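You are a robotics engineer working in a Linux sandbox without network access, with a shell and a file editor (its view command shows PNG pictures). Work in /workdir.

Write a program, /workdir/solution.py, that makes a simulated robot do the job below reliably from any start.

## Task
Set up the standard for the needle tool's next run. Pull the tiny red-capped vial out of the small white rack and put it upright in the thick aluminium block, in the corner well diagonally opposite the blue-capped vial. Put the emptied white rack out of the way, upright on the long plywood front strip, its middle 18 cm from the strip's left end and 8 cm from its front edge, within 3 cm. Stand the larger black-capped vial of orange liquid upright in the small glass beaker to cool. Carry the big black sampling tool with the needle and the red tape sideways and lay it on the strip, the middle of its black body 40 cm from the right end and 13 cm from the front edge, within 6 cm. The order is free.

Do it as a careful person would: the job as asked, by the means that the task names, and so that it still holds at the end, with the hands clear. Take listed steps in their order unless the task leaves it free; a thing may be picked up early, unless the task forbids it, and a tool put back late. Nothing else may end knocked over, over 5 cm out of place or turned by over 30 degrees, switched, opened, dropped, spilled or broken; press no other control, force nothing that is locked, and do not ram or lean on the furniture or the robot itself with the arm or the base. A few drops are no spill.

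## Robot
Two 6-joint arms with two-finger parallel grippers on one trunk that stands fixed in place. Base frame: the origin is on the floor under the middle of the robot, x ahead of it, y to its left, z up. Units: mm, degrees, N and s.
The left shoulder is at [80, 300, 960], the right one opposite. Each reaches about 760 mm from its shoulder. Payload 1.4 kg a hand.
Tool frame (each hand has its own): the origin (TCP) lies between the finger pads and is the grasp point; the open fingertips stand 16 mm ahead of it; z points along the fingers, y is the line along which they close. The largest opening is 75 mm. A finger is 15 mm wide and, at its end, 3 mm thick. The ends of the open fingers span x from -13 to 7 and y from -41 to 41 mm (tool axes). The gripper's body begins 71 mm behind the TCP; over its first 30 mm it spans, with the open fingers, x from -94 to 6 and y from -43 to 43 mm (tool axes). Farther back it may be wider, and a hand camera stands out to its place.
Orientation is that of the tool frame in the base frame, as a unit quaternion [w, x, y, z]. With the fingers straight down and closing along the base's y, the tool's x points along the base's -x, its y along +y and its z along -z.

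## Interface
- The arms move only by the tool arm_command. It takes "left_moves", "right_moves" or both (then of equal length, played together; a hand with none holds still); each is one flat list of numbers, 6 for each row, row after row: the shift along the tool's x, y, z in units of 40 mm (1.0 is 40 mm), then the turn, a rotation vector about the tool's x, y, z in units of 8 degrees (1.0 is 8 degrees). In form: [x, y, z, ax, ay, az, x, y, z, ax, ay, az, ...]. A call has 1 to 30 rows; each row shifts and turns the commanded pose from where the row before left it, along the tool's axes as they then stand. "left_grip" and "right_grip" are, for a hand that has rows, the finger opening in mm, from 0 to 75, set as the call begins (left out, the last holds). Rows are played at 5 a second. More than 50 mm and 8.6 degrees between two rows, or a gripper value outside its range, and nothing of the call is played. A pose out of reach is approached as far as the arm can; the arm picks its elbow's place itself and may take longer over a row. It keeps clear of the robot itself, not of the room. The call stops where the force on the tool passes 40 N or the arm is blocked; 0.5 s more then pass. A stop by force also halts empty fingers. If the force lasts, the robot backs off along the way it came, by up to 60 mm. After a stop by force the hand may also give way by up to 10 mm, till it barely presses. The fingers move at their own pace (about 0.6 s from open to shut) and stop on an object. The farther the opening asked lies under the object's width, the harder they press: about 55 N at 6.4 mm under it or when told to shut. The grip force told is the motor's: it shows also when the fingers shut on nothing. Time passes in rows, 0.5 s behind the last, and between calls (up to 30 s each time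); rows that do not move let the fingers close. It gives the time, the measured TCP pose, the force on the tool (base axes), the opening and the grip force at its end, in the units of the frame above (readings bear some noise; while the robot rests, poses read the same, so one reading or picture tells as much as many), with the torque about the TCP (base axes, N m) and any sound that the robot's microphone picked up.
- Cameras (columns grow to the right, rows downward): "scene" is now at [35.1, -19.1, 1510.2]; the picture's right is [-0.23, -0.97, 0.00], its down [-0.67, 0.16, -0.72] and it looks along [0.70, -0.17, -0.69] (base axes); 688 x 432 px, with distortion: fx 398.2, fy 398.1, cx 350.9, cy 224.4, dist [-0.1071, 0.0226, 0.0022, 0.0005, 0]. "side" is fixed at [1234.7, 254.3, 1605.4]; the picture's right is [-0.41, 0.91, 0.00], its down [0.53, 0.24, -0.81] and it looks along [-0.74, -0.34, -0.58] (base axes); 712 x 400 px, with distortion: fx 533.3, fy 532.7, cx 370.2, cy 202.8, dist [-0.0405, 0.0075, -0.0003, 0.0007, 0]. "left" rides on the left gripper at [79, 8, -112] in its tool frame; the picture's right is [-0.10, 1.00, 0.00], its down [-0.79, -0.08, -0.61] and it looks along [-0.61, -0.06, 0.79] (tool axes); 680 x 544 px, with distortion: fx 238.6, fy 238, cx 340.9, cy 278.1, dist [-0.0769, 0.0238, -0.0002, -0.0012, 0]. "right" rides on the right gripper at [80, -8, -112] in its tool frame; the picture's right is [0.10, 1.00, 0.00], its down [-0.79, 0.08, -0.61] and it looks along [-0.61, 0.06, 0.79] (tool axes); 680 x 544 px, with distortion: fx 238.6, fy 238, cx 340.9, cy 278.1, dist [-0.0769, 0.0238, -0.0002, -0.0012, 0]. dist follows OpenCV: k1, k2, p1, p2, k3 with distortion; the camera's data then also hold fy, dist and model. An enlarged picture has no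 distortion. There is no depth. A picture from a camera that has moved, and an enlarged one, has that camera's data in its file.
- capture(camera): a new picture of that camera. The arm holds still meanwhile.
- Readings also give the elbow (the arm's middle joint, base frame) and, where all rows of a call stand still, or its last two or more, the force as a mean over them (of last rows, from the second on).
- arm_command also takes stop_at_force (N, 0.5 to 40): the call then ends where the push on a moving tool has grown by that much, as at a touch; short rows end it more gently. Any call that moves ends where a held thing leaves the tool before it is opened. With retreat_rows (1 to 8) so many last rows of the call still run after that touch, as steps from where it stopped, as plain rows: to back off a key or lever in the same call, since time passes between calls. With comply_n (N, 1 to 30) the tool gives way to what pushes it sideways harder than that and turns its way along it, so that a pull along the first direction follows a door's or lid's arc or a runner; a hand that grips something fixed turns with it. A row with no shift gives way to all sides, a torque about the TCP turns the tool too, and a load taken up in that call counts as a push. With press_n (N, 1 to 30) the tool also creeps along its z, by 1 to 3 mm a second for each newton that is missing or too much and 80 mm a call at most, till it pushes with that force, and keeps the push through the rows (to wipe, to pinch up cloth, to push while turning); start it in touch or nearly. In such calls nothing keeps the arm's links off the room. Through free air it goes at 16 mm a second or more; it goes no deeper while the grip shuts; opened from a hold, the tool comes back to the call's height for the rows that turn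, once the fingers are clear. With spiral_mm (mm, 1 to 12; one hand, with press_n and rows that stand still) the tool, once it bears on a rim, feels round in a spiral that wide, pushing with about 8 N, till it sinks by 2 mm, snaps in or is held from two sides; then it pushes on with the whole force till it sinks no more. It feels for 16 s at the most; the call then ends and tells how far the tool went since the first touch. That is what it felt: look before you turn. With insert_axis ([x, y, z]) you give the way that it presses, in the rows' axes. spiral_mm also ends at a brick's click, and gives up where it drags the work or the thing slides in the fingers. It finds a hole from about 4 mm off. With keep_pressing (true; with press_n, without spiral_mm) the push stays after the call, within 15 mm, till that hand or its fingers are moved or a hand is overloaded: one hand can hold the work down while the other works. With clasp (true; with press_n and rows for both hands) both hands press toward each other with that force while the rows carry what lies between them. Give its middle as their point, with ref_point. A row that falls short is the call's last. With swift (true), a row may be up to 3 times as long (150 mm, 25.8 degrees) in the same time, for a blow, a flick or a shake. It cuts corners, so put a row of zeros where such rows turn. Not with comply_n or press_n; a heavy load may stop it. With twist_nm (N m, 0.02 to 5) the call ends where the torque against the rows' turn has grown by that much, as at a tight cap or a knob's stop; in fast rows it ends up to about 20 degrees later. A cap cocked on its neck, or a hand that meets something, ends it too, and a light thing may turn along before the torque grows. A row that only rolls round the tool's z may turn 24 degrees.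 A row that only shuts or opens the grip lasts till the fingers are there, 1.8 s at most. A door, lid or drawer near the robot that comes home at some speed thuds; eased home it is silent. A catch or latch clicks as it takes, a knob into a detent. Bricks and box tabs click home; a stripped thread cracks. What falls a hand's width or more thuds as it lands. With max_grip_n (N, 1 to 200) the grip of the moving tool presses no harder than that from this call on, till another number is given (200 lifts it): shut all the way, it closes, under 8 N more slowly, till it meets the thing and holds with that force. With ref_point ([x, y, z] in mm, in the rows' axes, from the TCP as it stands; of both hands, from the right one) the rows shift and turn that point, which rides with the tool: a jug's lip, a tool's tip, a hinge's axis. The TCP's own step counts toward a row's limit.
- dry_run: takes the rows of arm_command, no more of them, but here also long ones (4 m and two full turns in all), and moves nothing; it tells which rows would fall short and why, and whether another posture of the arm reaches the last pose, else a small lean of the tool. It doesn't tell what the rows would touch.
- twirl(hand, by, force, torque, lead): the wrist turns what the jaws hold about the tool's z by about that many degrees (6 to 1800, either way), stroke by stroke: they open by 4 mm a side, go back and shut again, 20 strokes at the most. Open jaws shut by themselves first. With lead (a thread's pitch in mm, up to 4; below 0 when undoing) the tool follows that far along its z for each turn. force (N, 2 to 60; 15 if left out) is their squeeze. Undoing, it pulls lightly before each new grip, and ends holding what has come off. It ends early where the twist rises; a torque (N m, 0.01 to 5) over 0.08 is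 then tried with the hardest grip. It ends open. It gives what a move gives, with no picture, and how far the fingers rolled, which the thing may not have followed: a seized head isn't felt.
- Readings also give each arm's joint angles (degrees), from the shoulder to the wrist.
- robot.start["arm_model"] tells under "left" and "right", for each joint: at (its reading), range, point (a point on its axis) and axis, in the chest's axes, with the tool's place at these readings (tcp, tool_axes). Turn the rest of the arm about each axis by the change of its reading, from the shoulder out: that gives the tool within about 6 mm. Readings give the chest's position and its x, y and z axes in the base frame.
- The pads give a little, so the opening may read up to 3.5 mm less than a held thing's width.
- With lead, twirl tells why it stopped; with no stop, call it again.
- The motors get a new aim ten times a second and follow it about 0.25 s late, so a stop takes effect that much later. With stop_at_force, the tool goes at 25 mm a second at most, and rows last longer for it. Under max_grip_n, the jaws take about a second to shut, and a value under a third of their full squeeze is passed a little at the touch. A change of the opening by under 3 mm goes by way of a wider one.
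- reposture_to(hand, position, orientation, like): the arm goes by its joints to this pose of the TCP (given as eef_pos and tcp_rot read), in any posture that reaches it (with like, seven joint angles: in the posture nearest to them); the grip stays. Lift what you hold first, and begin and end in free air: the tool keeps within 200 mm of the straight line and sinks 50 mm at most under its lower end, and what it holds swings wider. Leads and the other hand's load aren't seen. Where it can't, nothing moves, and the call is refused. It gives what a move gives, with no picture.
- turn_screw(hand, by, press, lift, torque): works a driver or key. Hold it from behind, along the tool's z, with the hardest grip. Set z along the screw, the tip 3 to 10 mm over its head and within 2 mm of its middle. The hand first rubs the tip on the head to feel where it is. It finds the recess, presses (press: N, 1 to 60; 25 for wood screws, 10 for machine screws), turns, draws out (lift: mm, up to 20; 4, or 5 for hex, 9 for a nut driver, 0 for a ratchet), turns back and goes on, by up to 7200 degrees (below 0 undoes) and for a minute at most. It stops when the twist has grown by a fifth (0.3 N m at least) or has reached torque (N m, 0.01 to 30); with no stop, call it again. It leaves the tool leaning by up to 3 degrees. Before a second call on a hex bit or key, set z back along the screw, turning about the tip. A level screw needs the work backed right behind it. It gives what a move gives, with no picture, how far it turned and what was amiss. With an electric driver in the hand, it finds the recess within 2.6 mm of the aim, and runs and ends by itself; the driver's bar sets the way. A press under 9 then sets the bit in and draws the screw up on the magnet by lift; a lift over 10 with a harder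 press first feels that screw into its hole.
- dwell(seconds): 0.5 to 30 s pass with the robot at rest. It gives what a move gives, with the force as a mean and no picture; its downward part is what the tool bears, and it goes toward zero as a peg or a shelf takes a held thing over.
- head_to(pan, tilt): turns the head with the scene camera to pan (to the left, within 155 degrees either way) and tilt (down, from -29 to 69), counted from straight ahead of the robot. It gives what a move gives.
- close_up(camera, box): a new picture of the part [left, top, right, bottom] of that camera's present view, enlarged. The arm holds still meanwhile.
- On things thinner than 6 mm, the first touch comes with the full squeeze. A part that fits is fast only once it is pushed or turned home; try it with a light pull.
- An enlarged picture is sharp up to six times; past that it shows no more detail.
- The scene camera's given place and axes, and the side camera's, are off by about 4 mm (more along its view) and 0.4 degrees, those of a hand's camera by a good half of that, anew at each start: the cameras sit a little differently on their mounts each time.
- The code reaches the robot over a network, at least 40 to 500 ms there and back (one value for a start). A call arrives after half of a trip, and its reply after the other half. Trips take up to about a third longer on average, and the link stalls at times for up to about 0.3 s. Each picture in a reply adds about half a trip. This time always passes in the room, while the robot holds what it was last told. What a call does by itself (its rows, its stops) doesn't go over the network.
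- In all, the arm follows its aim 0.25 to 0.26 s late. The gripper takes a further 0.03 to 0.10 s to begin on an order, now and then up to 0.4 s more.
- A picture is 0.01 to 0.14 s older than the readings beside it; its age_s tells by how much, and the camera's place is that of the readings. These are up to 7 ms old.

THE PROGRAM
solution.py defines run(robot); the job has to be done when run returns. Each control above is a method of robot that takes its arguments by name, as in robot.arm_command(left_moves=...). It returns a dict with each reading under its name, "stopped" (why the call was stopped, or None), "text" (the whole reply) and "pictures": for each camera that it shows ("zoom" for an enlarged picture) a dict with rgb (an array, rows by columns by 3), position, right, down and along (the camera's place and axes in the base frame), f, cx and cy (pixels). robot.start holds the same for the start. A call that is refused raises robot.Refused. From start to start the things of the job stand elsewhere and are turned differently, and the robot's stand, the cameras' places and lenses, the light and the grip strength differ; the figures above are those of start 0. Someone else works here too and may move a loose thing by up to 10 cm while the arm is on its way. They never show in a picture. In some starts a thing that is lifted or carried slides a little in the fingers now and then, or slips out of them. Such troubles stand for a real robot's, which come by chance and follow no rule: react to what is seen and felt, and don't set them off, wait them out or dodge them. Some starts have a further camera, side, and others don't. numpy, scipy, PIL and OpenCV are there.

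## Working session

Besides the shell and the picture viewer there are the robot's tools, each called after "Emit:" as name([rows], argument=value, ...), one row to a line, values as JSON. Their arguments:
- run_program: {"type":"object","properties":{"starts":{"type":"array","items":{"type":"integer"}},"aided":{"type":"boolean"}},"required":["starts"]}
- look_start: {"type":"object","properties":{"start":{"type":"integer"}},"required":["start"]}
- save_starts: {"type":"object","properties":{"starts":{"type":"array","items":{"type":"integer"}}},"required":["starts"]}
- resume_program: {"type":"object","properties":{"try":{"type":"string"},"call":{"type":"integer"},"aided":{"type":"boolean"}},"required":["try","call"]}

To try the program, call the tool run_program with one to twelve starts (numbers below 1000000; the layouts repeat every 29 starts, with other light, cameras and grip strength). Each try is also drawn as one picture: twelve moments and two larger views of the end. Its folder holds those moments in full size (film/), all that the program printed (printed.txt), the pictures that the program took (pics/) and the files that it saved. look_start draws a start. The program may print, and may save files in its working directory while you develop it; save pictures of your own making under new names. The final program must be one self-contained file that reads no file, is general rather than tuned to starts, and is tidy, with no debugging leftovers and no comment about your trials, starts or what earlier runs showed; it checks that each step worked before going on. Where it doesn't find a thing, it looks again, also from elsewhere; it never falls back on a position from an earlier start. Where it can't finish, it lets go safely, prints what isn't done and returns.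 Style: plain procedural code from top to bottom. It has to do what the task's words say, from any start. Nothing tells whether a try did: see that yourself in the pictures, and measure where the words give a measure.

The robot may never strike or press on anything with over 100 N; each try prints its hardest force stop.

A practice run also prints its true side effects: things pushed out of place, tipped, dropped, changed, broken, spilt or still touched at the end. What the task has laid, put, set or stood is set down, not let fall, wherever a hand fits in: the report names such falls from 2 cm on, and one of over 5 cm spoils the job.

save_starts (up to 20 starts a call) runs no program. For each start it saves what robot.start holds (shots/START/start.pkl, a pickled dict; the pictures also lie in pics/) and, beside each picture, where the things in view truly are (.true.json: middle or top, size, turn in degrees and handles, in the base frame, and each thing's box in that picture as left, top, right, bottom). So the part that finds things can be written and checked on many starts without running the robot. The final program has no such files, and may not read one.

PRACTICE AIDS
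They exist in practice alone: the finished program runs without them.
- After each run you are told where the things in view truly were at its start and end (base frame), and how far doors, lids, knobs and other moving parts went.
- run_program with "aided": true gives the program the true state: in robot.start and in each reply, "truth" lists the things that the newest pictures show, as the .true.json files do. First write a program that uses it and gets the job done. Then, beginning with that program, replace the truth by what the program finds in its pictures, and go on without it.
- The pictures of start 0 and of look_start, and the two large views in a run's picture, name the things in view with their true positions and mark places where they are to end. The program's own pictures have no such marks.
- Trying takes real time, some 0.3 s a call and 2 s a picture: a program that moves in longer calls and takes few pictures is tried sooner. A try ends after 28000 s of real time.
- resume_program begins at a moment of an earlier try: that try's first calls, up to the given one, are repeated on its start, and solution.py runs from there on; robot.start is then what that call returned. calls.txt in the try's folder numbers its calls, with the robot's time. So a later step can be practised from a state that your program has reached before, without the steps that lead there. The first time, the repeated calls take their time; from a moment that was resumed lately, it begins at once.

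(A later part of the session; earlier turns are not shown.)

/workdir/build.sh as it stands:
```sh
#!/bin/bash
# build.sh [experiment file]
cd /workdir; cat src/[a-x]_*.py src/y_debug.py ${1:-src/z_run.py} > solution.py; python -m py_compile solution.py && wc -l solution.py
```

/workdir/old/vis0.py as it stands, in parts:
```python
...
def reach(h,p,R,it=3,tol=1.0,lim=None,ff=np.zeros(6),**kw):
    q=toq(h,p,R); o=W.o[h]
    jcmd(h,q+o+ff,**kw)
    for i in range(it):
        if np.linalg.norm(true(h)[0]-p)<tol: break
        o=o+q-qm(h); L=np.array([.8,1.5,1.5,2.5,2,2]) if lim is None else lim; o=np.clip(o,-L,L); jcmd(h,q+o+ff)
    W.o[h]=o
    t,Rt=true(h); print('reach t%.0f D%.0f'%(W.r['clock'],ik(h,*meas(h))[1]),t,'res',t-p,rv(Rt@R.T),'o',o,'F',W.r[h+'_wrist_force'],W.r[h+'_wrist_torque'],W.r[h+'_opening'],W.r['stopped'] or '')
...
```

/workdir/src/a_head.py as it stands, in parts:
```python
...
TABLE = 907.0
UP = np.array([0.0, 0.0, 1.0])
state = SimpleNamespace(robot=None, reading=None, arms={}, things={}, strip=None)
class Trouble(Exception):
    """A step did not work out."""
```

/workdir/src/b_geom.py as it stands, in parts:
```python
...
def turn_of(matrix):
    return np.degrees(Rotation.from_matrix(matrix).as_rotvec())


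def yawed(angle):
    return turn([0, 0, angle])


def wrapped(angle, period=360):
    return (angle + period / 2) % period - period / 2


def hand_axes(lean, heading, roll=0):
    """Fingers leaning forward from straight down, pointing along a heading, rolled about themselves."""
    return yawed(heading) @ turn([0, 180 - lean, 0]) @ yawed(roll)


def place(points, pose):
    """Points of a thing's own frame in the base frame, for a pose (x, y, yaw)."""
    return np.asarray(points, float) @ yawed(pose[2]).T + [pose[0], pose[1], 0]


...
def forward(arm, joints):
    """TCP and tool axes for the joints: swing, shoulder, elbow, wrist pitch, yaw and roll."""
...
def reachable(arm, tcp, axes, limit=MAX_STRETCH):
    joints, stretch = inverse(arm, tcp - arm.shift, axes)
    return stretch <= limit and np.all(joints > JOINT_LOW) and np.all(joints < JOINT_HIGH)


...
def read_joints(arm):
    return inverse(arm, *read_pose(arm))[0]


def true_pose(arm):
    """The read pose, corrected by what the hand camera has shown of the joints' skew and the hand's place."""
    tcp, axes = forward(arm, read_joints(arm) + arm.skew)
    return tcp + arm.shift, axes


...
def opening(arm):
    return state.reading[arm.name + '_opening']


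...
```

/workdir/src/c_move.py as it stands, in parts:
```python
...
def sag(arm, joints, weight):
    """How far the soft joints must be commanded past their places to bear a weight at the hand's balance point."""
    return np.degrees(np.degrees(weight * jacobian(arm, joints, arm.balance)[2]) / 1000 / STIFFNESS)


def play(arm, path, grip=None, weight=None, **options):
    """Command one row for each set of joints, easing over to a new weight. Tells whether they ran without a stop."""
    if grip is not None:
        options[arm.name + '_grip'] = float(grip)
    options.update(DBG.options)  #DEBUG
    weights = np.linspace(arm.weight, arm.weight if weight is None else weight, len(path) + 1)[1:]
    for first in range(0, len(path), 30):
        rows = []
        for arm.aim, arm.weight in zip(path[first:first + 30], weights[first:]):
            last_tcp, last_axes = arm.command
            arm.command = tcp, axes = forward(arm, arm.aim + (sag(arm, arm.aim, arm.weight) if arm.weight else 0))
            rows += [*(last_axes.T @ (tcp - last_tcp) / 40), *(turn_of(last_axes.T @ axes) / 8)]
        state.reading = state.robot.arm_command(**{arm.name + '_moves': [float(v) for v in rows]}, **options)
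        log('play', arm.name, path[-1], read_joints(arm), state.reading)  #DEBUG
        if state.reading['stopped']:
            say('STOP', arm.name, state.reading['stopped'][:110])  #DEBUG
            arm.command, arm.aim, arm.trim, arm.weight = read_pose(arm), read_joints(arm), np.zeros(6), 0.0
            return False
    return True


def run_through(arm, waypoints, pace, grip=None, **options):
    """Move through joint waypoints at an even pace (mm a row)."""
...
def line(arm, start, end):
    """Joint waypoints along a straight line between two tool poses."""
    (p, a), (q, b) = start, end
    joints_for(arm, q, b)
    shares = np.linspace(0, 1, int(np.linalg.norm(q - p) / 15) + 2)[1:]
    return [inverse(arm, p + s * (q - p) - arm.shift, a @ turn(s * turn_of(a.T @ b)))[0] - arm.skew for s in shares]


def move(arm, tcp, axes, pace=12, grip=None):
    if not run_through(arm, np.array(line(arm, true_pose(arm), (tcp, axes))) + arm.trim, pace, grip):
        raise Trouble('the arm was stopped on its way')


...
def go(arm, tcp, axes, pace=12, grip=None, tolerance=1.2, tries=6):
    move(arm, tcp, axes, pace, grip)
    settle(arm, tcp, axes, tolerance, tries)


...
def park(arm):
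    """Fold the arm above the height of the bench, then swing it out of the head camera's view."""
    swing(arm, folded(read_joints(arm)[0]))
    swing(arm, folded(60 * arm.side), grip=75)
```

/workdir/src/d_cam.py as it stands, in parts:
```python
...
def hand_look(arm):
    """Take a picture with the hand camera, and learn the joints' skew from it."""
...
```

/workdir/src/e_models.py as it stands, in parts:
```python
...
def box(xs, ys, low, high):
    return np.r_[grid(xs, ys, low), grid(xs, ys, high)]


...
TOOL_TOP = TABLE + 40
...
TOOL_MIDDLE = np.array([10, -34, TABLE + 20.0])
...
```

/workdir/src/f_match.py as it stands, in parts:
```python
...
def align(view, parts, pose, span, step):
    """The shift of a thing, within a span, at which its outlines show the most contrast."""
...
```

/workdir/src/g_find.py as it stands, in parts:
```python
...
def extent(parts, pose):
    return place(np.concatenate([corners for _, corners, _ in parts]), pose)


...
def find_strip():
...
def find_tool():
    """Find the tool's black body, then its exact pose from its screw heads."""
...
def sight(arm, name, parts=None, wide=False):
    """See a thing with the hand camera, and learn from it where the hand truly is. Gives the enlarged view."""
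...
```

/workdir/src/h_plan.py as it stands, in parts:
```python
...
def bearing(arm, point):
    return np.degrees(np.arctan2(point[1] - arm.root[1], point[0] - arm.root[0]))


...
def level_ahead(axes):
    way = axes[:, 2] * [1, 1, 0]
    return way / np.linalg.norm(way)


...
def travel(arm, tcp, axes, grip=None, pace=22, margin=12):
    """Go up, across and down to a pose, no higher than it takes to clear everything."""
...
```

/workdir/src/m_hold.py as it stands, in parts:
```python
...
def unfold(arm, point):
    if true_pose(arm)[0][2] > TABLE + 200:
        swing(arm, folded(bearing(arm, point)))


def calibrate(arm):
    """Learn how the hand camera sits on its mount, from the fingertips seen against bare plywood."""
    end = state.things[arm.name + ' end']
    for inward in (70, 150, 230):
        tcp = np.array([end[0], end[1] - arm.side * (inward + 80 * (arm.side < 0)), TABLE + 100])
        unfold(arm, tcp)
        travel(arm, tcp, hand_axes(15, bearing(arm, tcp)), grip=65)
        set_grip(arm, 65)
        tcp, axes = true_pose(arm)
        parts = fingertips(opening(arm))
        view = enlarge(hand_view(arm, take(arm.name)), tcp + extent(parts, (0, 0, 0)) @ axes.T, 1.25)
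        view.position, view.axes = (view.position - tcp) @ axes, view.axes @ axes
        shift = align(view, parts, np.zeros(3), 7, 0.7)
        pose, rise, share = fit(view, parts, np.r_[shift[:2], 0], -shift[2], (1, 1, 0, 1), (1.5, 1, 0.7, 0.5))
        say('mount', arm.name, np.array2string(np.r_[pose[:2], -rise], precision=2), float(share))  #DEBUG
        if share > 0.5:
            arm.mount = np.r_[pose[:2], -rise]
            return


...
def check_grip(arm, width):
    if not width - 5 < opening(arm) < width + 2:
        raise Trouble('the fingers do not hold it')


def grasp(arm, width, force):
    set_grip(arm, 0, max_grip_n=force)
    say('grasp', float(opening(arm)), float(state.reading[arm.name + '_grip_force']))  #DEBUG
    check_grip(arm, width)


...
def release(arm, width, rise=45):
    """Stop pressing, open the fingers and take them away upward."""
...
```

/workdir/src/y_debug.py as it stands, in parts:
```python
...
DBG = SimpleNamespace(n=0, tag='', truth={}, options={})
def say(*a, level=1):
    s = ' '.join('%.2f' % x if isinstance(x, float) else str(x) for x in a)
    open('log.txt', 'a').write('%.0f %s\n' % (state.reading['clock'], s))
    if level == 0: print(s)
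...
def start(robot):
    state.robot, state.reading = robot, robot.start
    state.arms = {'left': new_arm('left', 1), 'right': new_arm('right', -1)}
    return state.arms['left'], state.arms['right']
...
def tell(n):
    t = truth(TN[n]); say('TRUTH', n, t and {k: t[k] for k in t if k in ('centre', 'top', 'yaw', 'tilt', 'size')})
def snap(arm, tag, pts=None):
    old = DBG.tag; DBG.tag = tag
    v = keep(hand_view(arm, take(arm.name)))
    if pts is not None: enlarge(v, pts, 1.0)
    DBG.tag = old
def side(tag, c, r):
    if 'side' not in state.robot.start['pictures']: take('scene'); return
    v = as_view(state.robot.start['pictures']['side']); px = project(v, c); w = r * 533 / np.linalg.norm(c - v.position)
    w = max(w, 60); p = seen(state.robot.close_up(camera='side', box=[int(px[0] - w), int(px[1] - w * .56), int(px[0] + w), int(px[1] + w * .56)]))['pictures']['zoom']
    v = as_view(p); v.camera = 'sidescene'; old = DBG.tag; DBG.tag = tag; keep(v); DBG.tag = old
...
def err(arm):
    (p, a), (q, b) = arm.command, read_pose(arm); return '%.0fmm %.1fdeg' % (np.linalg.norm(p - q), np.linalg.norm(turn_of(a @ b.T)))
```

View /tmp/m.png

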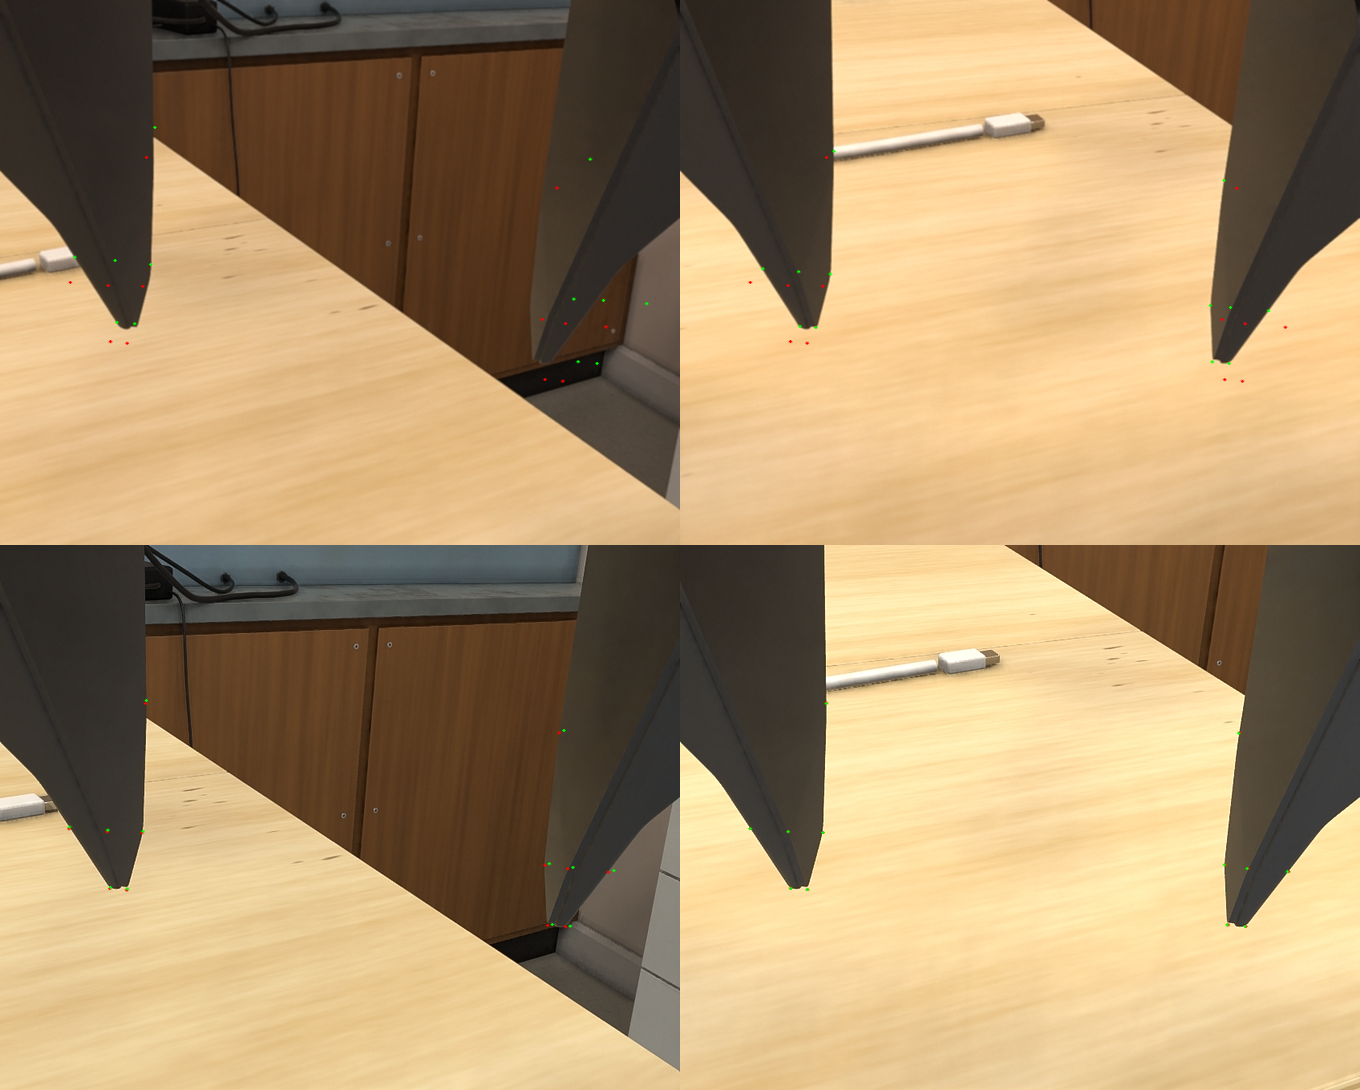

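```bash
cd /workdir; grep -E "look|travel" runs/018_start3/log.txt; grep -h " grip \| grasp " runs/*/log.txt | cut -c1-40; python - <<'E'
def sub(f,a,b,n=1):
    s=open(f).read(); assert s.count(a)>=1,(f,a); open(f,'w').write(s.replace(a,b))
sub('src/c_move.py',"""    options.update(DBG.options)  #DEBUG
    weights = np.linspace(arm.weight, arm.weight if weight is None else weight, len(path) + 1)[1:]
""","""    weights = np.linspace(arm.weight, arm.weight if weight is None else weight, len(path) + 1)[1:]
    if arm.weight or weight:
        options['comply_n'] = 30
""")
sub('src/c_move.py',"""def move(arm, tcp, axes, pace=12, grip=None):
    if not run_through(arm, np.array(line(arm, true_pose(arm), (tcp, axes))) + arm.trim, pace, grip):
        raise Trouble('the arm was stopped on its way')
""","""def move(arm, tcp, axes, pace=12, grip=None, weight=None):
    if not run_through(arm, np.array(line(arm, true_pose(arm), (tcp, axes))) + arm.trim, pace, grip, weight=weight):
        raise Trouble('the arm was stopped on its way')


def bear(arm, weight):
    if not play(arm, [arm.aim] * 6, weight=weight):
        raise Trouble('the arm was stopped under its load')
""")
sub('src/m_hold.py',"""    for inward in (70, 150, 230):
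        tcp = np.array([end[0], end[1] - arm.side * (inward + 80 * (arm.side < 0)), TABLE + 100])
        unfold(arm, tcp)
        travel(arm, tcp, hand_axes(15, bearing(arm, tcp)), grip=65)
""","""    for inward in (0, 60, -30, 120):
        tcp = np.array([end[0] - 20, end[1] - arm.side * (inward + (100 if arm.side > 0 else 200)), TABLE + 100])
        unfold(arm, tcp)
        travel(arm, tcp, hand_axes(12, 0 if arm.side > 0 else -15), grip=65)
""")
sub('src/m_hold.py',"extent(parts, (0, 0, 0)) @ axes.T, 1.25)","extent(parts, (0, 0, 0)) @ axes.T, 1.3)")
sub('src/m_hold.py',"align(view, parts, np.zeros(3), 7, 0.7)","align(view, parts, np.zeros(3), 11, 0.8)")
E
cat > src/o_tool.py <<'E'


# ---------------------------------------------------------------- the sampling tool

TOOL_WEIGHT = 10.0
TOOL_BALANCE = np.array([12, -30, TABLE + 28])
FINGER_CORNER = np.array([6.0, 0, 16])


def tab_points_away(pose):
    return abs(wrapped(pose[2])) < 90


def tool_goal():
    """The tool's pose where it is to lie, square to the strip."""
    yaw = 0 if tab_points_away(state.things['tool']) else 180
    return np.r_[state.things['right end'][:2] + [130, 400] - place(TOOL_MIDDLE, (0, 0, yaw))[:2], yaw]


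def tab_hold(pose, lean):
    """The hand's pose on the tool's mounting tab. Where that points away, the fingers have to clear the vials' cradle."""
    axes, slant = hand_axes(lean, wrapped(pose[2], 180)), np.radians(lean)
    along = 39 + 17.5 * np.tan(slant) + 3 / np.cos(slant) if tab_points_away(pose) else 54
    return place([along, -63, TOOL_TOP + 9], pose) - axes @ FINGER_CORNER, axes


def tab_lean(arm, *poses):
    """The best lean at which the hand reaches the tab in all these poses of the tool, or None."""
    for lean in range(45, 61) if tab_points_away(poses[0]) else range(60, 24, -1):
        if all(reachable(arm, tcp + 10 * UP, axes) for tcp, axes in (tab_hold(pose, lean) for pose in poses)):
            return lean
    return None


def draw_tool_nearer(arm):
    """Pinch the near corner of the cradle's end wall, and slide the tool until its tab is well within reach."""
    pose = state.things['tool']
    way = np.r_[arm.root[:2] - pose[:2], 0] / np.linalg.norm(arm.root[:2] - pose[:2])
    distance = next((d for d in range(10, 160, 5) if tab_lean(arm, pose + d * way)), 150) + 22

    def wall_hold():
        axes = hand_axes(50, pose[2])
        return place([-40, -52.5, TOOL_TOP + 27], pose) - 16 * axes[:, 2], axes

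    tcp, axes = wall_hold()
    travel(arm, tcp + 25 * UP - 15 * level_ahead(axes), axes, grip=22)
    sight(arm, 'tool')
    tcp, axes = wall_hold()
    go(arm, tcp - 10 * axes[:, 2], axes, pace=6)
    move(arm, tcp + 1.5 * axes[:, 2], axes, pace=3)
    snap(arm, 'wpre', tcp + box((-25, 35), (-25, 25), -25, 25)); say('wall', distance, (true_pose(arm)[0] - tcp) @ axes); side('wall', tcp, 100)  #DEBUG
    grasp(arm, 5, 200)
    tcp = true_pose(arm)[0]
    move(arm, tcp + distance * way, axes, pace=5)
    pose[:2] += (true_pose(arm)[0] - tcp)[:2]
    say('drawn', true_pose(arm)[0] - tcp, float(opening(arm))); side('wall', tcp, 100); tell('tool')  #DEBUG
    release(arm, 22)


def carry_tool(arm):
    pose = state.things['tool']
    for attempt in range(3):
        axes = hand_axes(45, wrapped(pose[2], 180))
        tcp = place([0, -63, TOOL_TOP + 100], pose) - (0 if tab_points_away(pose) else 80) * level_ahead(axes)
        unfold(arm, tcp)
        travel(arm, tcp, axes, grip=45)
        sight(arm, 'tool', wide=True)
        if tab_lean(arm, pose - [-5, 0, 0]):
            break
        draw_tool_nearer(arm)
    goal = tool_goal()
    goal[0] -= next((short for short in range(0, 35, 5) if tab_lean(arm, pose + [5, 0, 0], goal + [5 - short, 0, 0])), 0)
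    lean = tab_lean(arm, pose + [5, 0, 0], goal + [5, 0, 0])
    if not lean:
        raise Trouble('the tool is out of reach')
    tcp, axes = tab_hold(pose, lean)
    go(arm, tcp + 45 * UP - 20 * level_ahead(axes), axes, tolerance=3)
    sight(arm, 'tool')
    tcp, axes = tab_hold(pose, lean)
    go(arm, tcp + 15 * UP, axes, pace=8, tolerance=2.5)
    go(arm, tcp, axes, pace=5, tolerance=1.3)
    say('tab', lean, true_pose(arm)[0] - tcp); snap(arm, 'tpre', tcp + box((-25, 35), (-25, 25), -25, 25)); tell('tool')  #DEBUG
    grasp(arm, 26, 200)
    tcp, axes = true_pose(arm)
    arm.balance = (place(TOOL_BALANCE, pose) - tcp) @ axes
    lift = 55 * UP - (22 if tab_points_away(pose) else 0) * level_ahead(axes)
    bear(arm, TOOL_WEIGHT - 2)
    move(arm, tcp + lift, axes, pace=5, weight=TOOL_WEIGHT)
    say('lifted', true_pose(arm)[0] - tcp, err(arm), float(opening(arm))); side('lift', tcp, 250); tell('tool')  #DEBUG
    check_grip(arm, 26)
    turned = yawed(goal[2] - pose[2])
    tcp, axes = place((tcp - place([0, 0, 0], pose)) @ yawed(pose[2]), goal), turned @ axes
    move(arm, tcp + turned @ lift, axes, pace=10)
    say('carried', true_pose(arm)[0] - tcp, err(arm), float(opening(arm))); side('lift', tcp, 250); tell('tool')  #DEBUG
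    check_grip(arm, 26)
    move(arm, tcp, axes, pace=4, weight=TOOL_WEIGHT - 4)
    for weight in (0, -3, -6, -9):
        bear(arm, weight)
        say('lowered', weight, true_pose(arm)[0] - tcp, turn_of(true_pose(arm)[1] @ axes.T), err(arm), float(opening(arm))); side('lift', tcp, 250); tell('tool')  #DEBUG
        if true_pose(arm)[0][2] < tcp[2] + 4:
            break
    bear(arm, 0)
    release(arm, 45)
    state.things['tool'] = goal
    say('released', err(arm)); side('end', tcp, 250); tell('tool')  #DEBUG
E
cat > e9.py <<'E'
def run(robot):
    L, arm = start(robot); park(L); park(arm)
    DBG.tag = 'survey'; find_strip(); find_tool(); DBG.tag = 'mount'; calibrate(arm); DBG.tag = 'tool'
    try: carry_tool(arm); park(arm); find_tool()
    except Trouble as t: say('TROUBLE', t, level=0)
E
sed -i "s/if k in ('centre', 'top', 'yaw', 'tilt', 'size')/if k in ('centre', 'top', 'yaw', 'tilt')/" src/y_debug.py; ./build.sh e9.py
```

```text
14 travel [ 494.2 -582.5 1007. ] height 1007.00
31 travel [ 494.2 -502.5 1007. ] height 1007.00
36 travel [ 654.  -214.1 1039.9] height 1005.70
43 look right [ 0.7 -3.3  0.9] [ 0.2 -0.9 -0.9 -1.6  0.7 -0.3]
56 look right [-0.2 -0.1 -1. ] [ 0.  -0.9 -0.9 -1.6 -0.2 -0. ]
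46 grasp 20.10 26.60
50 grasp 20.20 27.20
130 grasp 11.70 23.80
223 grasp 61.60 26.30
54 grip 28.90 54.90 [-0.  -1.6  2.4] [ 0
48 grip 25.70 59.00 [-0.3 -0.4  0. ] [-0
60 grip 28.80 55.00 [0.8 1.  0.9] [ 0.2 
75 grip 25.70 54.00 [-0.5  0.1 -0.7] [ 0
1224 solution.py
```

Emit:
run_program(starts=[14,21], aided=true)

```text
start 14: the program ran to its end; ended at 84 s after 57 calls; force stops 0; side effects: sampler is still touched; picture: runs/019_start14/film.png
truly, at the start (base frame, mm): red-capped standard vial middle [617.0, 426.0, 926.0], turned -90.0 degrees; front right well of the vial block top [673.0, 95.0, 926.0], turned -90.0 degrees; reaction vial middle [580.0, 220.0, 942.0], turned -90.0 degrees; small beaker middle [584.0, 111.0, 944.0], turned -66.0 degrees; white vial rack middle [653.0, 408.0, 915.0], turned -90.0 degrees; plywood front strip top [671.0, -85.0, 907.0], turned -90.0 degrees; needle sampling tool middle [683.0, -182.0, 948.0], turned -11.0 degrees; syringe plunger middle [642.0, -121.0, 931.0], slid to 0.0 (shut 0.0, open 30.0); solvent vial middle [678.0, -123.0, 961.0], turned -11.0 degrees; solvent vial cap middle [679.0, -117.0, 961.0], turned -11.0 degrees; solvent vial middle [730.0, -133.0, 961.0], turned -11.0 degrees; vial cap middle [617.0, 426.0, 942.0], turned -90.0 degrees; solvent vial cap middle [731.0, -127.0, 961.0], turned -11.0 degrees
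truly, at the end (base frame, mm): red-capped standard vial middle [617.0, 426.0, 926.0], turned -90.0 degrees; front right well of the vial block top [673.0, 95.0, 926.0], turned -90.0 degrees; reaction vial middle [580.0, 220.0, 942.0], turned -90.0 degrees; small beaker middle [584.0, 111.0, 944.0], turned -66.0 degrees; white vial rack middle [653.0, 408.0, 915.0], turned -90.0 degrees; plywood front strip top [671.0, -85.0, 907.0], turned -90.0 degrees; needle sampling tool middle [615.0, -198.0, 956.0], turned -11.0 degrees; solvent vial middle [662.0, -149.0, 965.0], turned -11.0 degrees; solvent vial middle [610.0, -139.0, 965.0], turned -11.0 degrees; solvent vial cap middle [663.0, -142.0, 965.0], turned -11.0 degrees; solvent vial cap middle [611.0, -132.0, 965.0], turned -11.0 degrees; syringe plunger middle [573.0, -139.0, 936.0], slid to 0.0 (shut 0.0, open 30.0); open vial middle [960.0, -165.0, 965.0], turned -90.0 degrees; open vial middle [987.0, -165.0, 965.0], turned -90.0 degrees; aluminum vial block middle [700.0, 140.0, 927.0], turned -90.0 degrees; small wrench middle [1008.0, -41.0, 921.0], turned -19.0 degrees
truly, parts that move: syringe plunger slides from 0 (shut) to 30 (open) mm: 0 at the start, 0 to 0 on the way, 0 at the end
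TROUBLE the arm was stopped on its way

start 21: the program ran to its end; ended at 86 s after 48 calls; force stops 0; side effects: none; picture: runs/019_start21/film.png
truly, at the start (base frame, mm): red-capped standard vial middle [475.0, 342.0, 926.0], turned -90.0 degrees; front right well of the vial block top [573.0, 95.0, 926.0], turned -90.0 degrees; reaction vial middle [480.0, 220.0, 942.0], turned -90.0 degrees; small beaker middle [509.0, 98.0, 944.0], turned 72.0 degrees; white vial rack middle [511.0, 324.0, 915.0], turned -90.0 degrees; plywood front strip top [571.0, -85.0, 907.0], turned -90.0 degrees; needle sampling tool middle [553.0, -209.0, 948.0], turned 170.0 degrees; solvent vial cap middle [506.0, -265.0, 961.0], turned 170.0 degrees; solvent vial middle [507.0, -258.0, 961.0], turned 170.0 degrees; solvent vial cap middle [558.0, -274.0, 961.0], turned 170.0 degrees; solvent vial middle [559.0, -268.0, 961.0], turned 170.0 degrees; vial cap middle [475.0, 342.0, 942.0], turned -90.0 degrees; lab wipe cloth middle [603.0, 748.0, 872.0]; reaction vial cap middle [480.0, 220.0, 975.0], turned -90.0 degrees
truly, at the end (base frame, mm): red-capped standard vial middle [475.0, 342.0, 926.0], turned -90.0 degrees; front right well of the vial block top [573.0, 95.0, 926.0], turned -90.0 degrees; reaction vial middle [480.0, 220.0, 942.0], turned -90.0 degrees; small beaker middle [509.0, 98.0, 944.0], turned 72.0 degrees; white vial rack middle [511.0, 324.0, 915.0], turned -90.0 degrees; plywood front strip top [571.0, -85.0, 907.0], turned -90.0 degrees; needle sampling tool middle [589.0, -299.0, 948.0], turned -180.0 degrees; solvent vial cap middle [553.0, -362.0, 961.0], turned -180.0 degrees; vial cap middle [475.0, 342.0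, 942.0], turned -90.0 degrees; solvent vial middle [553.0, -356.0, 961.0], turned -180.0 degrees; solvent vial cap middle [606.0, -362.0, 961.0], turned -180.0 degrees
truly, parts that move: syringe plunger slides from 0 (shut) to 30 (open) mm: 0 at the start, 0 to 0 on the way, 0 at the end
```

```bash
cd /workdir; for r in runs/019*; do echo $r; grep -v -E " view | look | travel | settle " $r/log.txt | cut -c1-200; done
```

```text
runs/019_start14
11 find left end [545.3 567.   -0.2] 0.96 0.78 [ -5.3 -17. ]
11 find right end [ 550.5 -735.3    0.2] 0.64 0.62 [-10.5   5.3]
11 find tool body [ 722.  -125.9  -12.2] 0.81 0.64 [-18.2  -2.5]
11 find tool [ 718.8 -125.6  -11.4] 1.00 0.84 [-15.   -2.8]
24 mount right [0.7  1.61 0.82] 0.64
31 sight tool [18.2 -6.2  3.7] yaw 0.1 0.69 shift [18.2 -6.2  3.7]
36 sight tool [ 0.4  1.4 -0.5] yaw -0.3 0.60 shift [18.5 -4.8  3.2]
45 wall 52 [1.7 1.2 0.3]
47 grasp 5.60 49.90
55 drawn [-37.7 -10.2   0.5] 5.60
55 TRUTH tool {'centre': [647.0, -190.0, 948.0], 'yaw': -11.0, 'tilt': 0}
63 sight tool [-4.3 -0.2  0.4] yaw -0.1 0.89 shift [14.3 -5.   3.6]
69 sight tool [ 2.  -0.8  0. ] yaw 0.1 0.58 shift [16.3 -5.8  3.6]
77 tab 59 [ 0.7 -0.3 -0.3]
77 TRUTH tool {'centre': [647.0, -190.0, 948.0], 'yaw': -11.0, 'tilt': 0}
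79 grasp 26.00 50.00
84 STOP right stopped in row 14 (right hand): the arm was blocked; the commanded pose is now the measured one
84 TROUBLE the arm was stopped on its way
runs/019_start21
11 find left end [438.5 549.3  -0.2] 0.98 0.96 [1.5 0.7]
11 find right end [ 435.9 -724.6   -0.1] 0.81 0.84 [ 4.1 -5.4]
11 find tool body [ 533.8 -267.7  169.8] 0.81 0.59 [-0.7  4.7]
11 find tool [ 528.2 -265.6  169.6] 0.86 0.50 [4.9 2.7]
25 mount right [ 0.25  4.26 -0.38] 0.64
31 sight tool [-5.4 -5.2  2.4] yaw 0.0 0.81 shift [-5.4 -5.2  2.4]
39 sight tool [ 0.2  0.1 -2.5] yaw 0.0 0.51 shift [-5.1 -5.1 -0.1]
45 tab 60 [ 0.1 -0.5 -0.3]
45 TRUTH tool {'centre': [553.0, -209.0, 948.0], 'yaw': 170.0, 'tilt': 0}
48 grasp 25.80 50.60
54 lifted [ 4.  -0.5 46.7] 88mm 15.9deg 25.80
54 TRUTH tool {'centre': [555.0, -207.0, 990.0], 'yaw': 170.0, 'tilt': 1}
59 carried [ 1.3 -0.7 58. ] 103mm 18.6deg 25.80
59 TRUTH tool {'centre': [587.0, -299.0, 995.0], 'yaw': -180.0, 'tilt': 7}
67 lowered 0 [ 2.6 -1.   8.9] [-0.3 -2.2  0.3] 14mm 2.6deg 25.80
67 TRUTH tool {'centre': [591.0, -299.0, 952.0], 'yaw': -179.0, 'tilt': 6}
69 lowered -3 [-0.2 -0.6  1. ] [-0.  -0.8  0.3] 38mm 7.4deg 25.90
69 TRUTH tool {'centre': [590.0, -299.0, 949.0], 'yaw': -180.0, 'tilt': 1}
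77 released 9mm 0.9deg
77 TRUTH tool {'centre': [589.0, -299.0, 948.0], 'yaw': -180.0, 'tilt': 0}
83 find tool body [ 580.1 -361.  -179.6] 0.77 0.53 [-1.3  5.4]
83 find tool [ 574.4 -357.7 -179.8] 0.92 0.51 [4.4 2.1]
```

```bash
cd /workdir; tail -4 runs/019_start14/moves.txt | cut -c1-220; echo; sed -n '/^4[89]\|^5\|^6\|^7/p' runs/019_start21/moves.txt | cut -c1-200; echo; tail -9 runs/018_start3/moves.txt | cut -c1-200; grep -h -B2 blocked runs/01[45]*/moves.txt | cut -c1-220; tail -3 runs/019_start14/calls.txt | cut -c1-1500
```

```text
76.6 r off [-0.03 -2.22  2.33 -1.    0.02 -0.29] q [ 12.2   54.83  43.39  22.97 -21.08  16.66] tcp [720.1, -206.6, 979.5] op 44.5 0 F [2.9, 1.4, -1.9] 
78.7 r off [-0.02 -2.19  2.36 -1.08 -0.02 -0.45] q [ 12.2   54.79  43.36  23.05 -21.03  16.82] tcp [720.0, -206.4, 979.9] op 26.0 50 F [3.3, 1.2, 0.2] 
80.5 r off [ 0.06 -1.23  1.47 -0.58 -0.14 -0.46] q [ 12.11  53.83  44.25  22.55 -20.92  16.83] tcp [719.1, -207.3, 985.5] op 26.1 50 F [-17.9, -3.7, -12.9] 
84.5 r off [ 0.67 -4.23  0.23 -3.67 -0.89  0.38] q [ 12.42  51.87  41.93  34.33 -20.81  16.45] tcp [689.4, -210.1, 989.2] op 25.5 51 F [2.7, 0.3, -4.4] stopped in row 14 (right hand): the arm was blocked; the com

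7.1 r off [-0.17 -0.42  0.15 -0.68  0.15  0.02] q [ -0.21 -19.58 109.85  45.68  -0.15  -0.02] tcp [372.3, -301.8, 1064.3] op 74.9 0 F [2.5, -1.0, 1.7] 
49.6 r off [-0.13  0.57  0.16  0.26  0.91  0.01] q [ 24.24   2.58 121.95  -0.66 -31.13  15.88] tcp [482.2, -193.1, 975.2] op 25.8 50 F [-1.2, -0.1, -8.5] 
54.0 r off [-0.09 -0.74 -0.58  1.96  0.63  0.19] q [ 24.07   0.7  113.21  10.28 -30.73  15.63] tcp [485.1, -192.2, 1019.2] op 25.8 50 F [-0.5, 1.3, -12.2] 
59.2 r off [-0.39  0.89 -0.7   1.84  1.   -0.12] q [  1.81  -0.41 114.06   4.18  -3.11  -2.2 ] tcp [518.4, -296.4, 1029.8] op 25.8 50 F [-8.8, -0.6, -13.1] 
64.9 r off [-0.26  1.23  0.5   0.88  0.63  0.61] q [  1.69   2.66 122.34  -7.75  -2.73  -2.93] tcp [520.7, -296.8, 983.4] op 25.8 50 F [-4.8, -0.2, -3.3] 
67.0 r off [-0.15  1.15 -0.09  1.54  0.35  0.29] q [  1.57   2.74 122.93  -8.42  -2.45  -2.61] tcp [520.0, -296.7, 980.6] op 25.8 50 F [-5.5, 1.2, 0.5] 
69.2 r off [-0.13  0.66 -0.35  0.9   0.22  0.03] q [  1.56   3.23 123.2   -7.77  -2.33  -2.35] tcp [517.3, -296.3, 972.7] op 25.9 50 F [0.3, 1.3, 4.1] 
71.4 r off [-0.15  0.59 -0.36  0.46  0.28  0.16] q [  1.57   3.3  123.21  -7.34  -2.39  -2.49] tcp [516.1, -296.5, 970.7] op 25.8 49 F [-5.5, 1.3, 0.2] 
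72.3 r off [-0.34  0.3   0.45 -0.35  0.66 -0.25] q [  1.57   3.29 123.19  -7.32  -2.39  -2.49] tcp [516.1, -296.5, 970.8] op 25.8 49 F [-0.6, 0.6, 3.4] 
74.2 r off [-0.23  0.35  0.23 -0.19  0.31 -0.21] q [  1.46   3.24 123.41  -7.48  -2.04  -2.52] tcp [515.6, -296.4, 970.1] op 44.7 0 F [0.8, 0.1, 2.3] 
76.9 r off [-0.12 -0.69 -0.71  0.55 -0.03 -0.21] q [  1.4   -1.75 119.68   2.48  -1.74  -2.5 ] tcp [501.4, -296.4, 1002.7] op 44.7 0 F [-0.2, 0.2, -2.6] 
79.9 r off [-0.55 -0.28 -0.69  0.41  0.6  -0.02] q [  1.6  -19.43 111.13  44.26   0.06  -0.23] tcp [374.2, -291.4, 1058.4] op 44.7 0 F [-2.5, 0.1, -4.6] 

75.3 r off [ 0.   -0.37  1.57 -1.19 -0.31  0.12] q [ 8.5  57.88 39.9  26.19 -8.62  5.21] tcp [723.8, -222.0, 957.0] op 25.7 54 F [-1.0, -0.1, 0.5] 
77.9 r off [ 0.01 -0.76  1.77 -0.85 -0.04 -0.13] q [ 8.49 58.64 38.13 27.03 -8.58  5.34] tcp [725.6, -221.6, 958.9] op 25.7 54 F [-7.1, -1.7, -7.7] 
80.6 r off [ 0.1  -1.22  1.58 -0.09 -0.15 -0.22] q [ 8.45 58.22 38.82 26.66 -8.51  5.45] tcp [725.1, -221.9, 959.7] op 25.7 54 F [-5.8, -0.7, -9.0] 
83.2 r off [ 0.06 -1.69  2.11  0.12 -0.31 -0.32] q [ 8.57 57.03 39.09 27.31 -8.43  5.59] tcp [722.3, -220.5, 969.1] op 25.8 54 F [14.6, 2.2, -8.2] 
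85.9 r off [ 0.13 -1.64  1.85  0.18 -0.34 -0.15] q [ 8.65 54.73 40.07 28.8  -8.53  5.5 ] tcp [715.0, -221.1, 983.2] op 25.8 54 F [2.2, 0.9, -9.6] 
88.6 r off [ 0.2  -0.92  1.73 -0.1  -0.36 -0.33] q [ 8.58 54.01 40.2  29.08 -8.51  5.68] tcp [713.7, -221.9, 989.4] op 25.8 54 F [1.7, -0.2, -10.3] 
91.2 r off [ 0.26 -0.77  2.1   0.02 -0.61 -0.21] q [ 8.52 53.86 39.82 28.96 -8.25  5.56] tcp [714.8, -221.8, 994.2] op 25.8 54 F [0.2, -0.6, -11.5] 
93.8 r off [ 0.08 -0.57  3.11  0.01 -0.13 -0.29] q [ 8.7  53.66 38.81 28.97 -8.73  5.64] tcp [716.5, -220.7, 1004.1] op 25.8 54 F [17.8, 1.7, -5.4] 
97.6 r off [ 0.07  1.27  1.44 -1.53  0.15 -0.  ] q [ 8.43 56.61 38.46 27.71 -8.78  5.21] tcp [722.7, -223.4, 977.4] op 25.8 54 F [1.9, 0.1, 3.8] 
59.5 r off [ 0.05 -3.78 -3.31 -9.01 -2.8  -1.42] q [ 16.7    5.83 104.94  21.5  -11.22  15.  ] tcp [492.9, -192.2, 999.7] op 25.7 59 F [2.6, 1.8, -11.1] 
61.4 r off [ 0.11 -3.91 -3.13 -9.47 -2.94 -1.54] q [ 16.64   5.49 103.45  22.01 -11.35  14.99] tcp [496.6, -192.0, 1011.3] op 25.7 59 F [8.1, 2.4, -7.8] 
63.7 r off [ -0.1   -5.16  -4.98 -15.51  -4.91  -1.83] q [ 16.85   6.3  103.97  28.12  -9.65  15.15] tcp [473.5, -192.0, 986.5] op 25.7 59 F [-1.1, 0.4, -3.6] stopped in row 4 (right hand): the arm was blocked; the comm
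55 78.7 s arm_command
56 80.5 s arm_command
57 84.5 s arm_command
```

```bash
cd /workdir; grep -E " lift | STOP |grip" runs/015_start16/log.txt | cut -c1-260; grep -h -B6 -A1 "stopped" runs/01[34]*/moves.txt | cut -c1-250; grep -h STOP runs/*/log.txt | cut -c1-200
```

```text
48 grip 25.70 59.00 [-0.3 -0.4  0. ] [-0.1  0.5  0.   0.1  0.2  0.1]
52 lift 5 0 True [ 0.9 -0.2  2.3] [-0.1 -0.3 -0. ] off [-0.  -1.6 -1.2 -5.5 -1.2 -0.6] ff [ 0.  -1.7 -1.6 -5.4 -1.3 -0.6] 42mm 8.3deg 25.70 [0.6, 0.6, -3.8]
54 lift 7 5 True [ 0.4 -0.3  3.7] [-0.  -0.1  0.1] off [ 0.1 -2.4 -2.5 -7.  -1.9 -0.7] ff [ 0.  -2.3 -2.2 -7.5 -1.9 -0.9] 63mm 11.9deg 25.70 [3.5, 1.3, -6.7]
56 lift 8 10 True [-0.3  0.2  5.2] [-0.   0.2  0. ] off [-0.  -2.9 -3.2 -7.7 -2.1 -1.1] ff [ 0.  -2.6 -2.5 -8.6 -2.1 -1. ] 76mm 13.9deg 25.70 [-3.0, -0.6, -11.4]
58 lift 9 15 True [ 2.   1.8 12.7] [ 0.2 -0.1 -0. ] off [-0.1 -3.5 -2.9 -9.  -2.5 -1.4] ff [ 0.  -3.  -2.8 -9.6 -2.4 -1.1] 81mm 15.3deg 25.70 [-4.1, -0.5, -12.8]
60 lift 10 20 True [ 5.2  1.7 19.4] [ 0.5 -1.  -0.1] off [ 0.1 -3.8 -3.3 -9.  -2.8 -1.4] ff [  0.   -3.3  -3.1 -10.7  -2.7  -1.3] 87mm 16.1deg 25.70 [2.6, 1.8, -11.1]
61 lift 11 25 True [ 9.3  2.  30.8] [ 0.8 -2.3 -0.2] off [ 0.1 -3.9 -3.1 -9.5 -2.9 -1.5] ff [  0.   -3.6  -3.5 -11.8  -2.9  -1.4] 89mm 16.5deg 25.70 [8.1, 2.4, -7.8]
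64 STOP right stopped in row 4 (right hand): the arm was blocked; the commanded pose is now the measured one
64 lift 12 30 False [-14.7   1.6   7.2] [-0.1  5.2  1. ] off [0. 0. 0. 0. 0. 0.] ff [  0.   -4.   -3.8 -12.9  -3.2  -1.5] 0mm 0.0deg 25.70 [-1.1, 0.4, -3.6]
left_grip_force: 0.2
right_grip_force: 59.2
left_grip_force: 0.1
right_grip_force: 59.0
left_grip_force: 0.1
right_grip_force: 58.6
left_grip_force: 0.1
right_grip_force: 59.0
43.5 r off [ 0.07  0.57 -0.2  -0.56 -0.23  0.27] q [ 7.81 28.16 87.34 15.67  0.26 92.23] tcp [622.0, -177.9, 984.5] op 37.9 0 F [-6.0, -1.8, -0.9] 
44.4 r off [ 0.12  0.72 -0.57 -0.14 -0.27  0.19] q [ 7.67 28.9  87.02 14.87  0.42 92.33] tcp [625.8, -178.3, 982.4] op 38.1 0 F [-2.4, -0.1, -0.2] 
46.8 r off [ 0.11  1.34 -1.05 -0.28 -0.33  0.33] q [ 7.69 31.3  85.14 14.36  0.47 92.2 ] tcp [634.6, -176.8, 974.6] op 38.1 0 F [-7.3, -1.2, 0.4] 
54.2 r off [ 0.13  0.68 -0.32 -0.9  -0.41  0.39] q [ 7.67 31.96 84.41 14.97  0.55 92.14] tcp [635.7, -176.6, 971.6] op 28.9 55 F [-6.7, -0.4, -0.2] 
57.0 r off [-0.01 -1.65 -1.15 -4.97  0.56  0.77] q [ 7.68 31.85 84.2  14.73  0.69 92.11] tcp [636.9, -175.9, 975.0] op 28.8 55 F [-0.8, -0.2, -4.2] 
59.0 r off [-0.08 -2.92 -2.53 -7.57  1.07  1.01] q [ 7.75 31.71 84.25 13.83  0.7  92.44] tcp [639.1, -174.9, 979.2] op 28.9 54 F [0.7, -0.4, -5.6] 
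61.3 r off [ -0.01  -4.2   -3.43 -11.27   1.55   1.68] q [ 7.68 31.92 83.83 15.74  0.56 92.15] tcp [635.7, -176.5, 973.9] op 27.7 55 F [-0.6, -0.7, 0.4] stopped in row 4 (right hand): the arm was blocked (hand on 
66.3 r off [ 0.16 -0.2  -0.8   1.6  -0.23 -0.06] q [ 7.51 26.78 79.54  1.5   2.69 94.25] tcp [666.5, -168.1, 1114.5] op 0.0 42 F [4.0, 1.2, 0.6] 
61 STOP right stopped in row 4 (right hand): the arm was blocked (hand on something outside); the commanded pose is now the 
64 STOP right stopped in row 4 (right hand): the arm was blocked; the commanded pose is now the measured one
84 STOP right stopped in row 14 (right hand): the arm was blocked; the commanded pose is now the measured one
```

```bash
cd /workdir; cat > e10.py <<'E'
def run(robot):
    L, arm = start(robot); park(arm); find_strip()
    p = np.r_[state.things['right end'][:2] + [130, 150], TABLE + 45]; axes = hand_axes(50, bearing(arm, p))
    unfold(arm, p); travel(arm, p, axes, grip=0)
    for name, opt, rows, step in (('plain', {}, 1, 6), ('comply', dict(comply_n=30), 1, 6), ('comply', dict(comply_n=30), 30, 6), ('comply', dict(comply_n=30), 30, 2), ('plain', {}, 30, 6), ('saf', dict(stop_at_force=40), 30, 6), ('swift', dict(swift=True), 30, 6), ('twist', dict(twist_nm=5), 30, 6)):
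        move(arm, p, axes); hand_look(arm); move(arm, p - 22 * UP, axes, pace=5); move(arm, p - 40 * UP, axes, pace=4)
        arm.balance = FINGER_CORNER; q = read_joints(arm); play(arm, [q]); per = sag(arm, q, -1.0); mm = np.linalg.norm(forward(arm, q + per)[0] - forward(arm, q)[0])
        play(arm, [q + per * k / mm for k in range(10, 71, 10)]); depth = 70; trace = []
        while depth < 175:
            path = [q + per * (depth + step * k) / mm for k in range(1, rows + 1) if depth + step * k <= 180]
            last = err(arm); ok = play(arm, path, **opt); trace.append(err(arm))
            if not ok: break
            depth += step * len(path)
        say('test', name, rows, step, 'mm/N %.1f' % mm, 'depth', depth, last, state.reading['stopped'], trace[-4:], state.reading['right_wrist_force'], level=0)
        if ok: play(arm, np.linspace(arm.aim, q, 8)[1:])
E
./build.sh e10.py
```

```text
1234 solution.py
```

Emit:
run_program(starts=[5], aided=true)

```text
start 5: the program crashed; ended at 24 s after 18 calls; force stops 0; side effects: none; picture: runs/020_start5/film.png
truly, at the start (base frame, mm): red-capped standard vial middle [612.0, 345.0, 926.0], turned -90.0 degrees; front right well of the vial block top [523.0, 95.0, 926.0], turned -90.0 degrees; reaction vial middle [430.0, 220.0, 942.0], turned -90.0 degrees; small beaker middle [450.0, 75.0, 944.0], turned -52.0 degrees; white vial rack middle [648.0, 327.0, 915.0], turned -90.0 degrees; plywood front strip top [521.0, -85.0, 907.0], turned -90.0 degrees; needle sampling tool middle [528.0, -214.0, 948.0], turned -2.0 degrees; reaction vial cap middle [430.0, 220.0, 975.0], turned -90.0 degrees; syringe plunger middle [477.0, -161.0, 931.0], slid to 0.0 (shut 0.0, open 30.0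); solvent vial middle [514.0, -157.0, 961.0], turned -2.0 degrees; aluminum vial block middle [550.0, 140.0, 927.0], turned -90.0 degrees; solvent vial cap middle [514.0, -151.0, 961.0], turned -2.0 degrees; sample vial middle [577.0, 185.0, 942.0], turned -90.0 degrees; vial cap middle [577.0, 185.0, 958.0], turned -90.0 degrees; solvent vial middle [567.0, -159.0, 961.0], turned -2.0 degrees; vial cap middle [612.0, 345.0, 942.0], turned -90.0 degrees
truly, at the end (base frame, mm): red-capped standard vial middle [612.0, 345.0, 926.0], turned -90.0 degrees; front right well of the vial block top [523.0, 95.0, 926.0], turned -90.0 degrees; reaction vial middle [430.0, 220.0, 942.0], turned -90.0 degrees; small beaker middle [450.0, 75.0, 944.0], turned -52.0 degrees; white vial rack middle [648.0, 327.0, 915.0], turned -90.0 degrees; plywood front strip top [521.0, -85.0, 907.0], turned -90.0 degrees; needle sampling tool middle [528.0, -214.0, 948.0], turned -2.0 degrees; reaction vial cap middle [430.0, 220.0, 975.0], turned -90.0 degrees; aluminum vial block middle [550.0, 140.0, 927.0], turned -90.0 degrees; sample vial middle [577.0, 185.0, 942.0], turned -90.0 degrees; vial cap middle [577.0, 185.0, 958.0], turned -90.0 degrees; vial cap middle [612.0, 345.0, 942.0], turned -90.0 degrees
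truly, parts that move: syringe plunger slides from 0 (shut) to 30 (open) mm: 0 at the start, 0 to 0 on the way, 0 at the end
Traceback (most recent call last):
  File "solution.py", line 1221, in run
    L, arm = start(robot); park(arm); find_strip()
                                      ~~~~~~~~~~^^
  File "solution.py", line 665, in find_strip
    raise Trouble('the strip is not to be seen')
<run_path>.Trouble: the strip is not to be seen
```

```bash
cd /workdir; grep find runs/020_start5/log.txt; sed -i 's/park(arm); find_strip()/park(L); park(arm); find_strip()/' e10.py; ./build.sh e10.py
```

```text
6 find left end [392.4 300.1   0.1] 0.83 0.83 [ -2.4 249.9]
6 find right end [ 391.9 -737.7    0.2] 0.79 0.80 [-1.9  7.7]
6 find left end [392.5 299.6   0.3] 0.73 0.87 [ -2.5 250.4]
6 find right end [ 391.3 -737.5    0.2] 0.80 0.79 [-1.3  7.5]
6 find left end [391.9 298.8   0.1] 0.83 0.80 [ -1.9 251.2]
6 find right end [ 392.8 -736.5    0.2] 0.79 0.78 [-2.8  6.5]
6 find left end [478.2 329.3   0.5] 0.77 0.33 [-88.2 220.7]
6 find right end [ 390.6 -737.4    0.3] 0.80 0.73 [-0.6  7.4]
1234 solution.py
```

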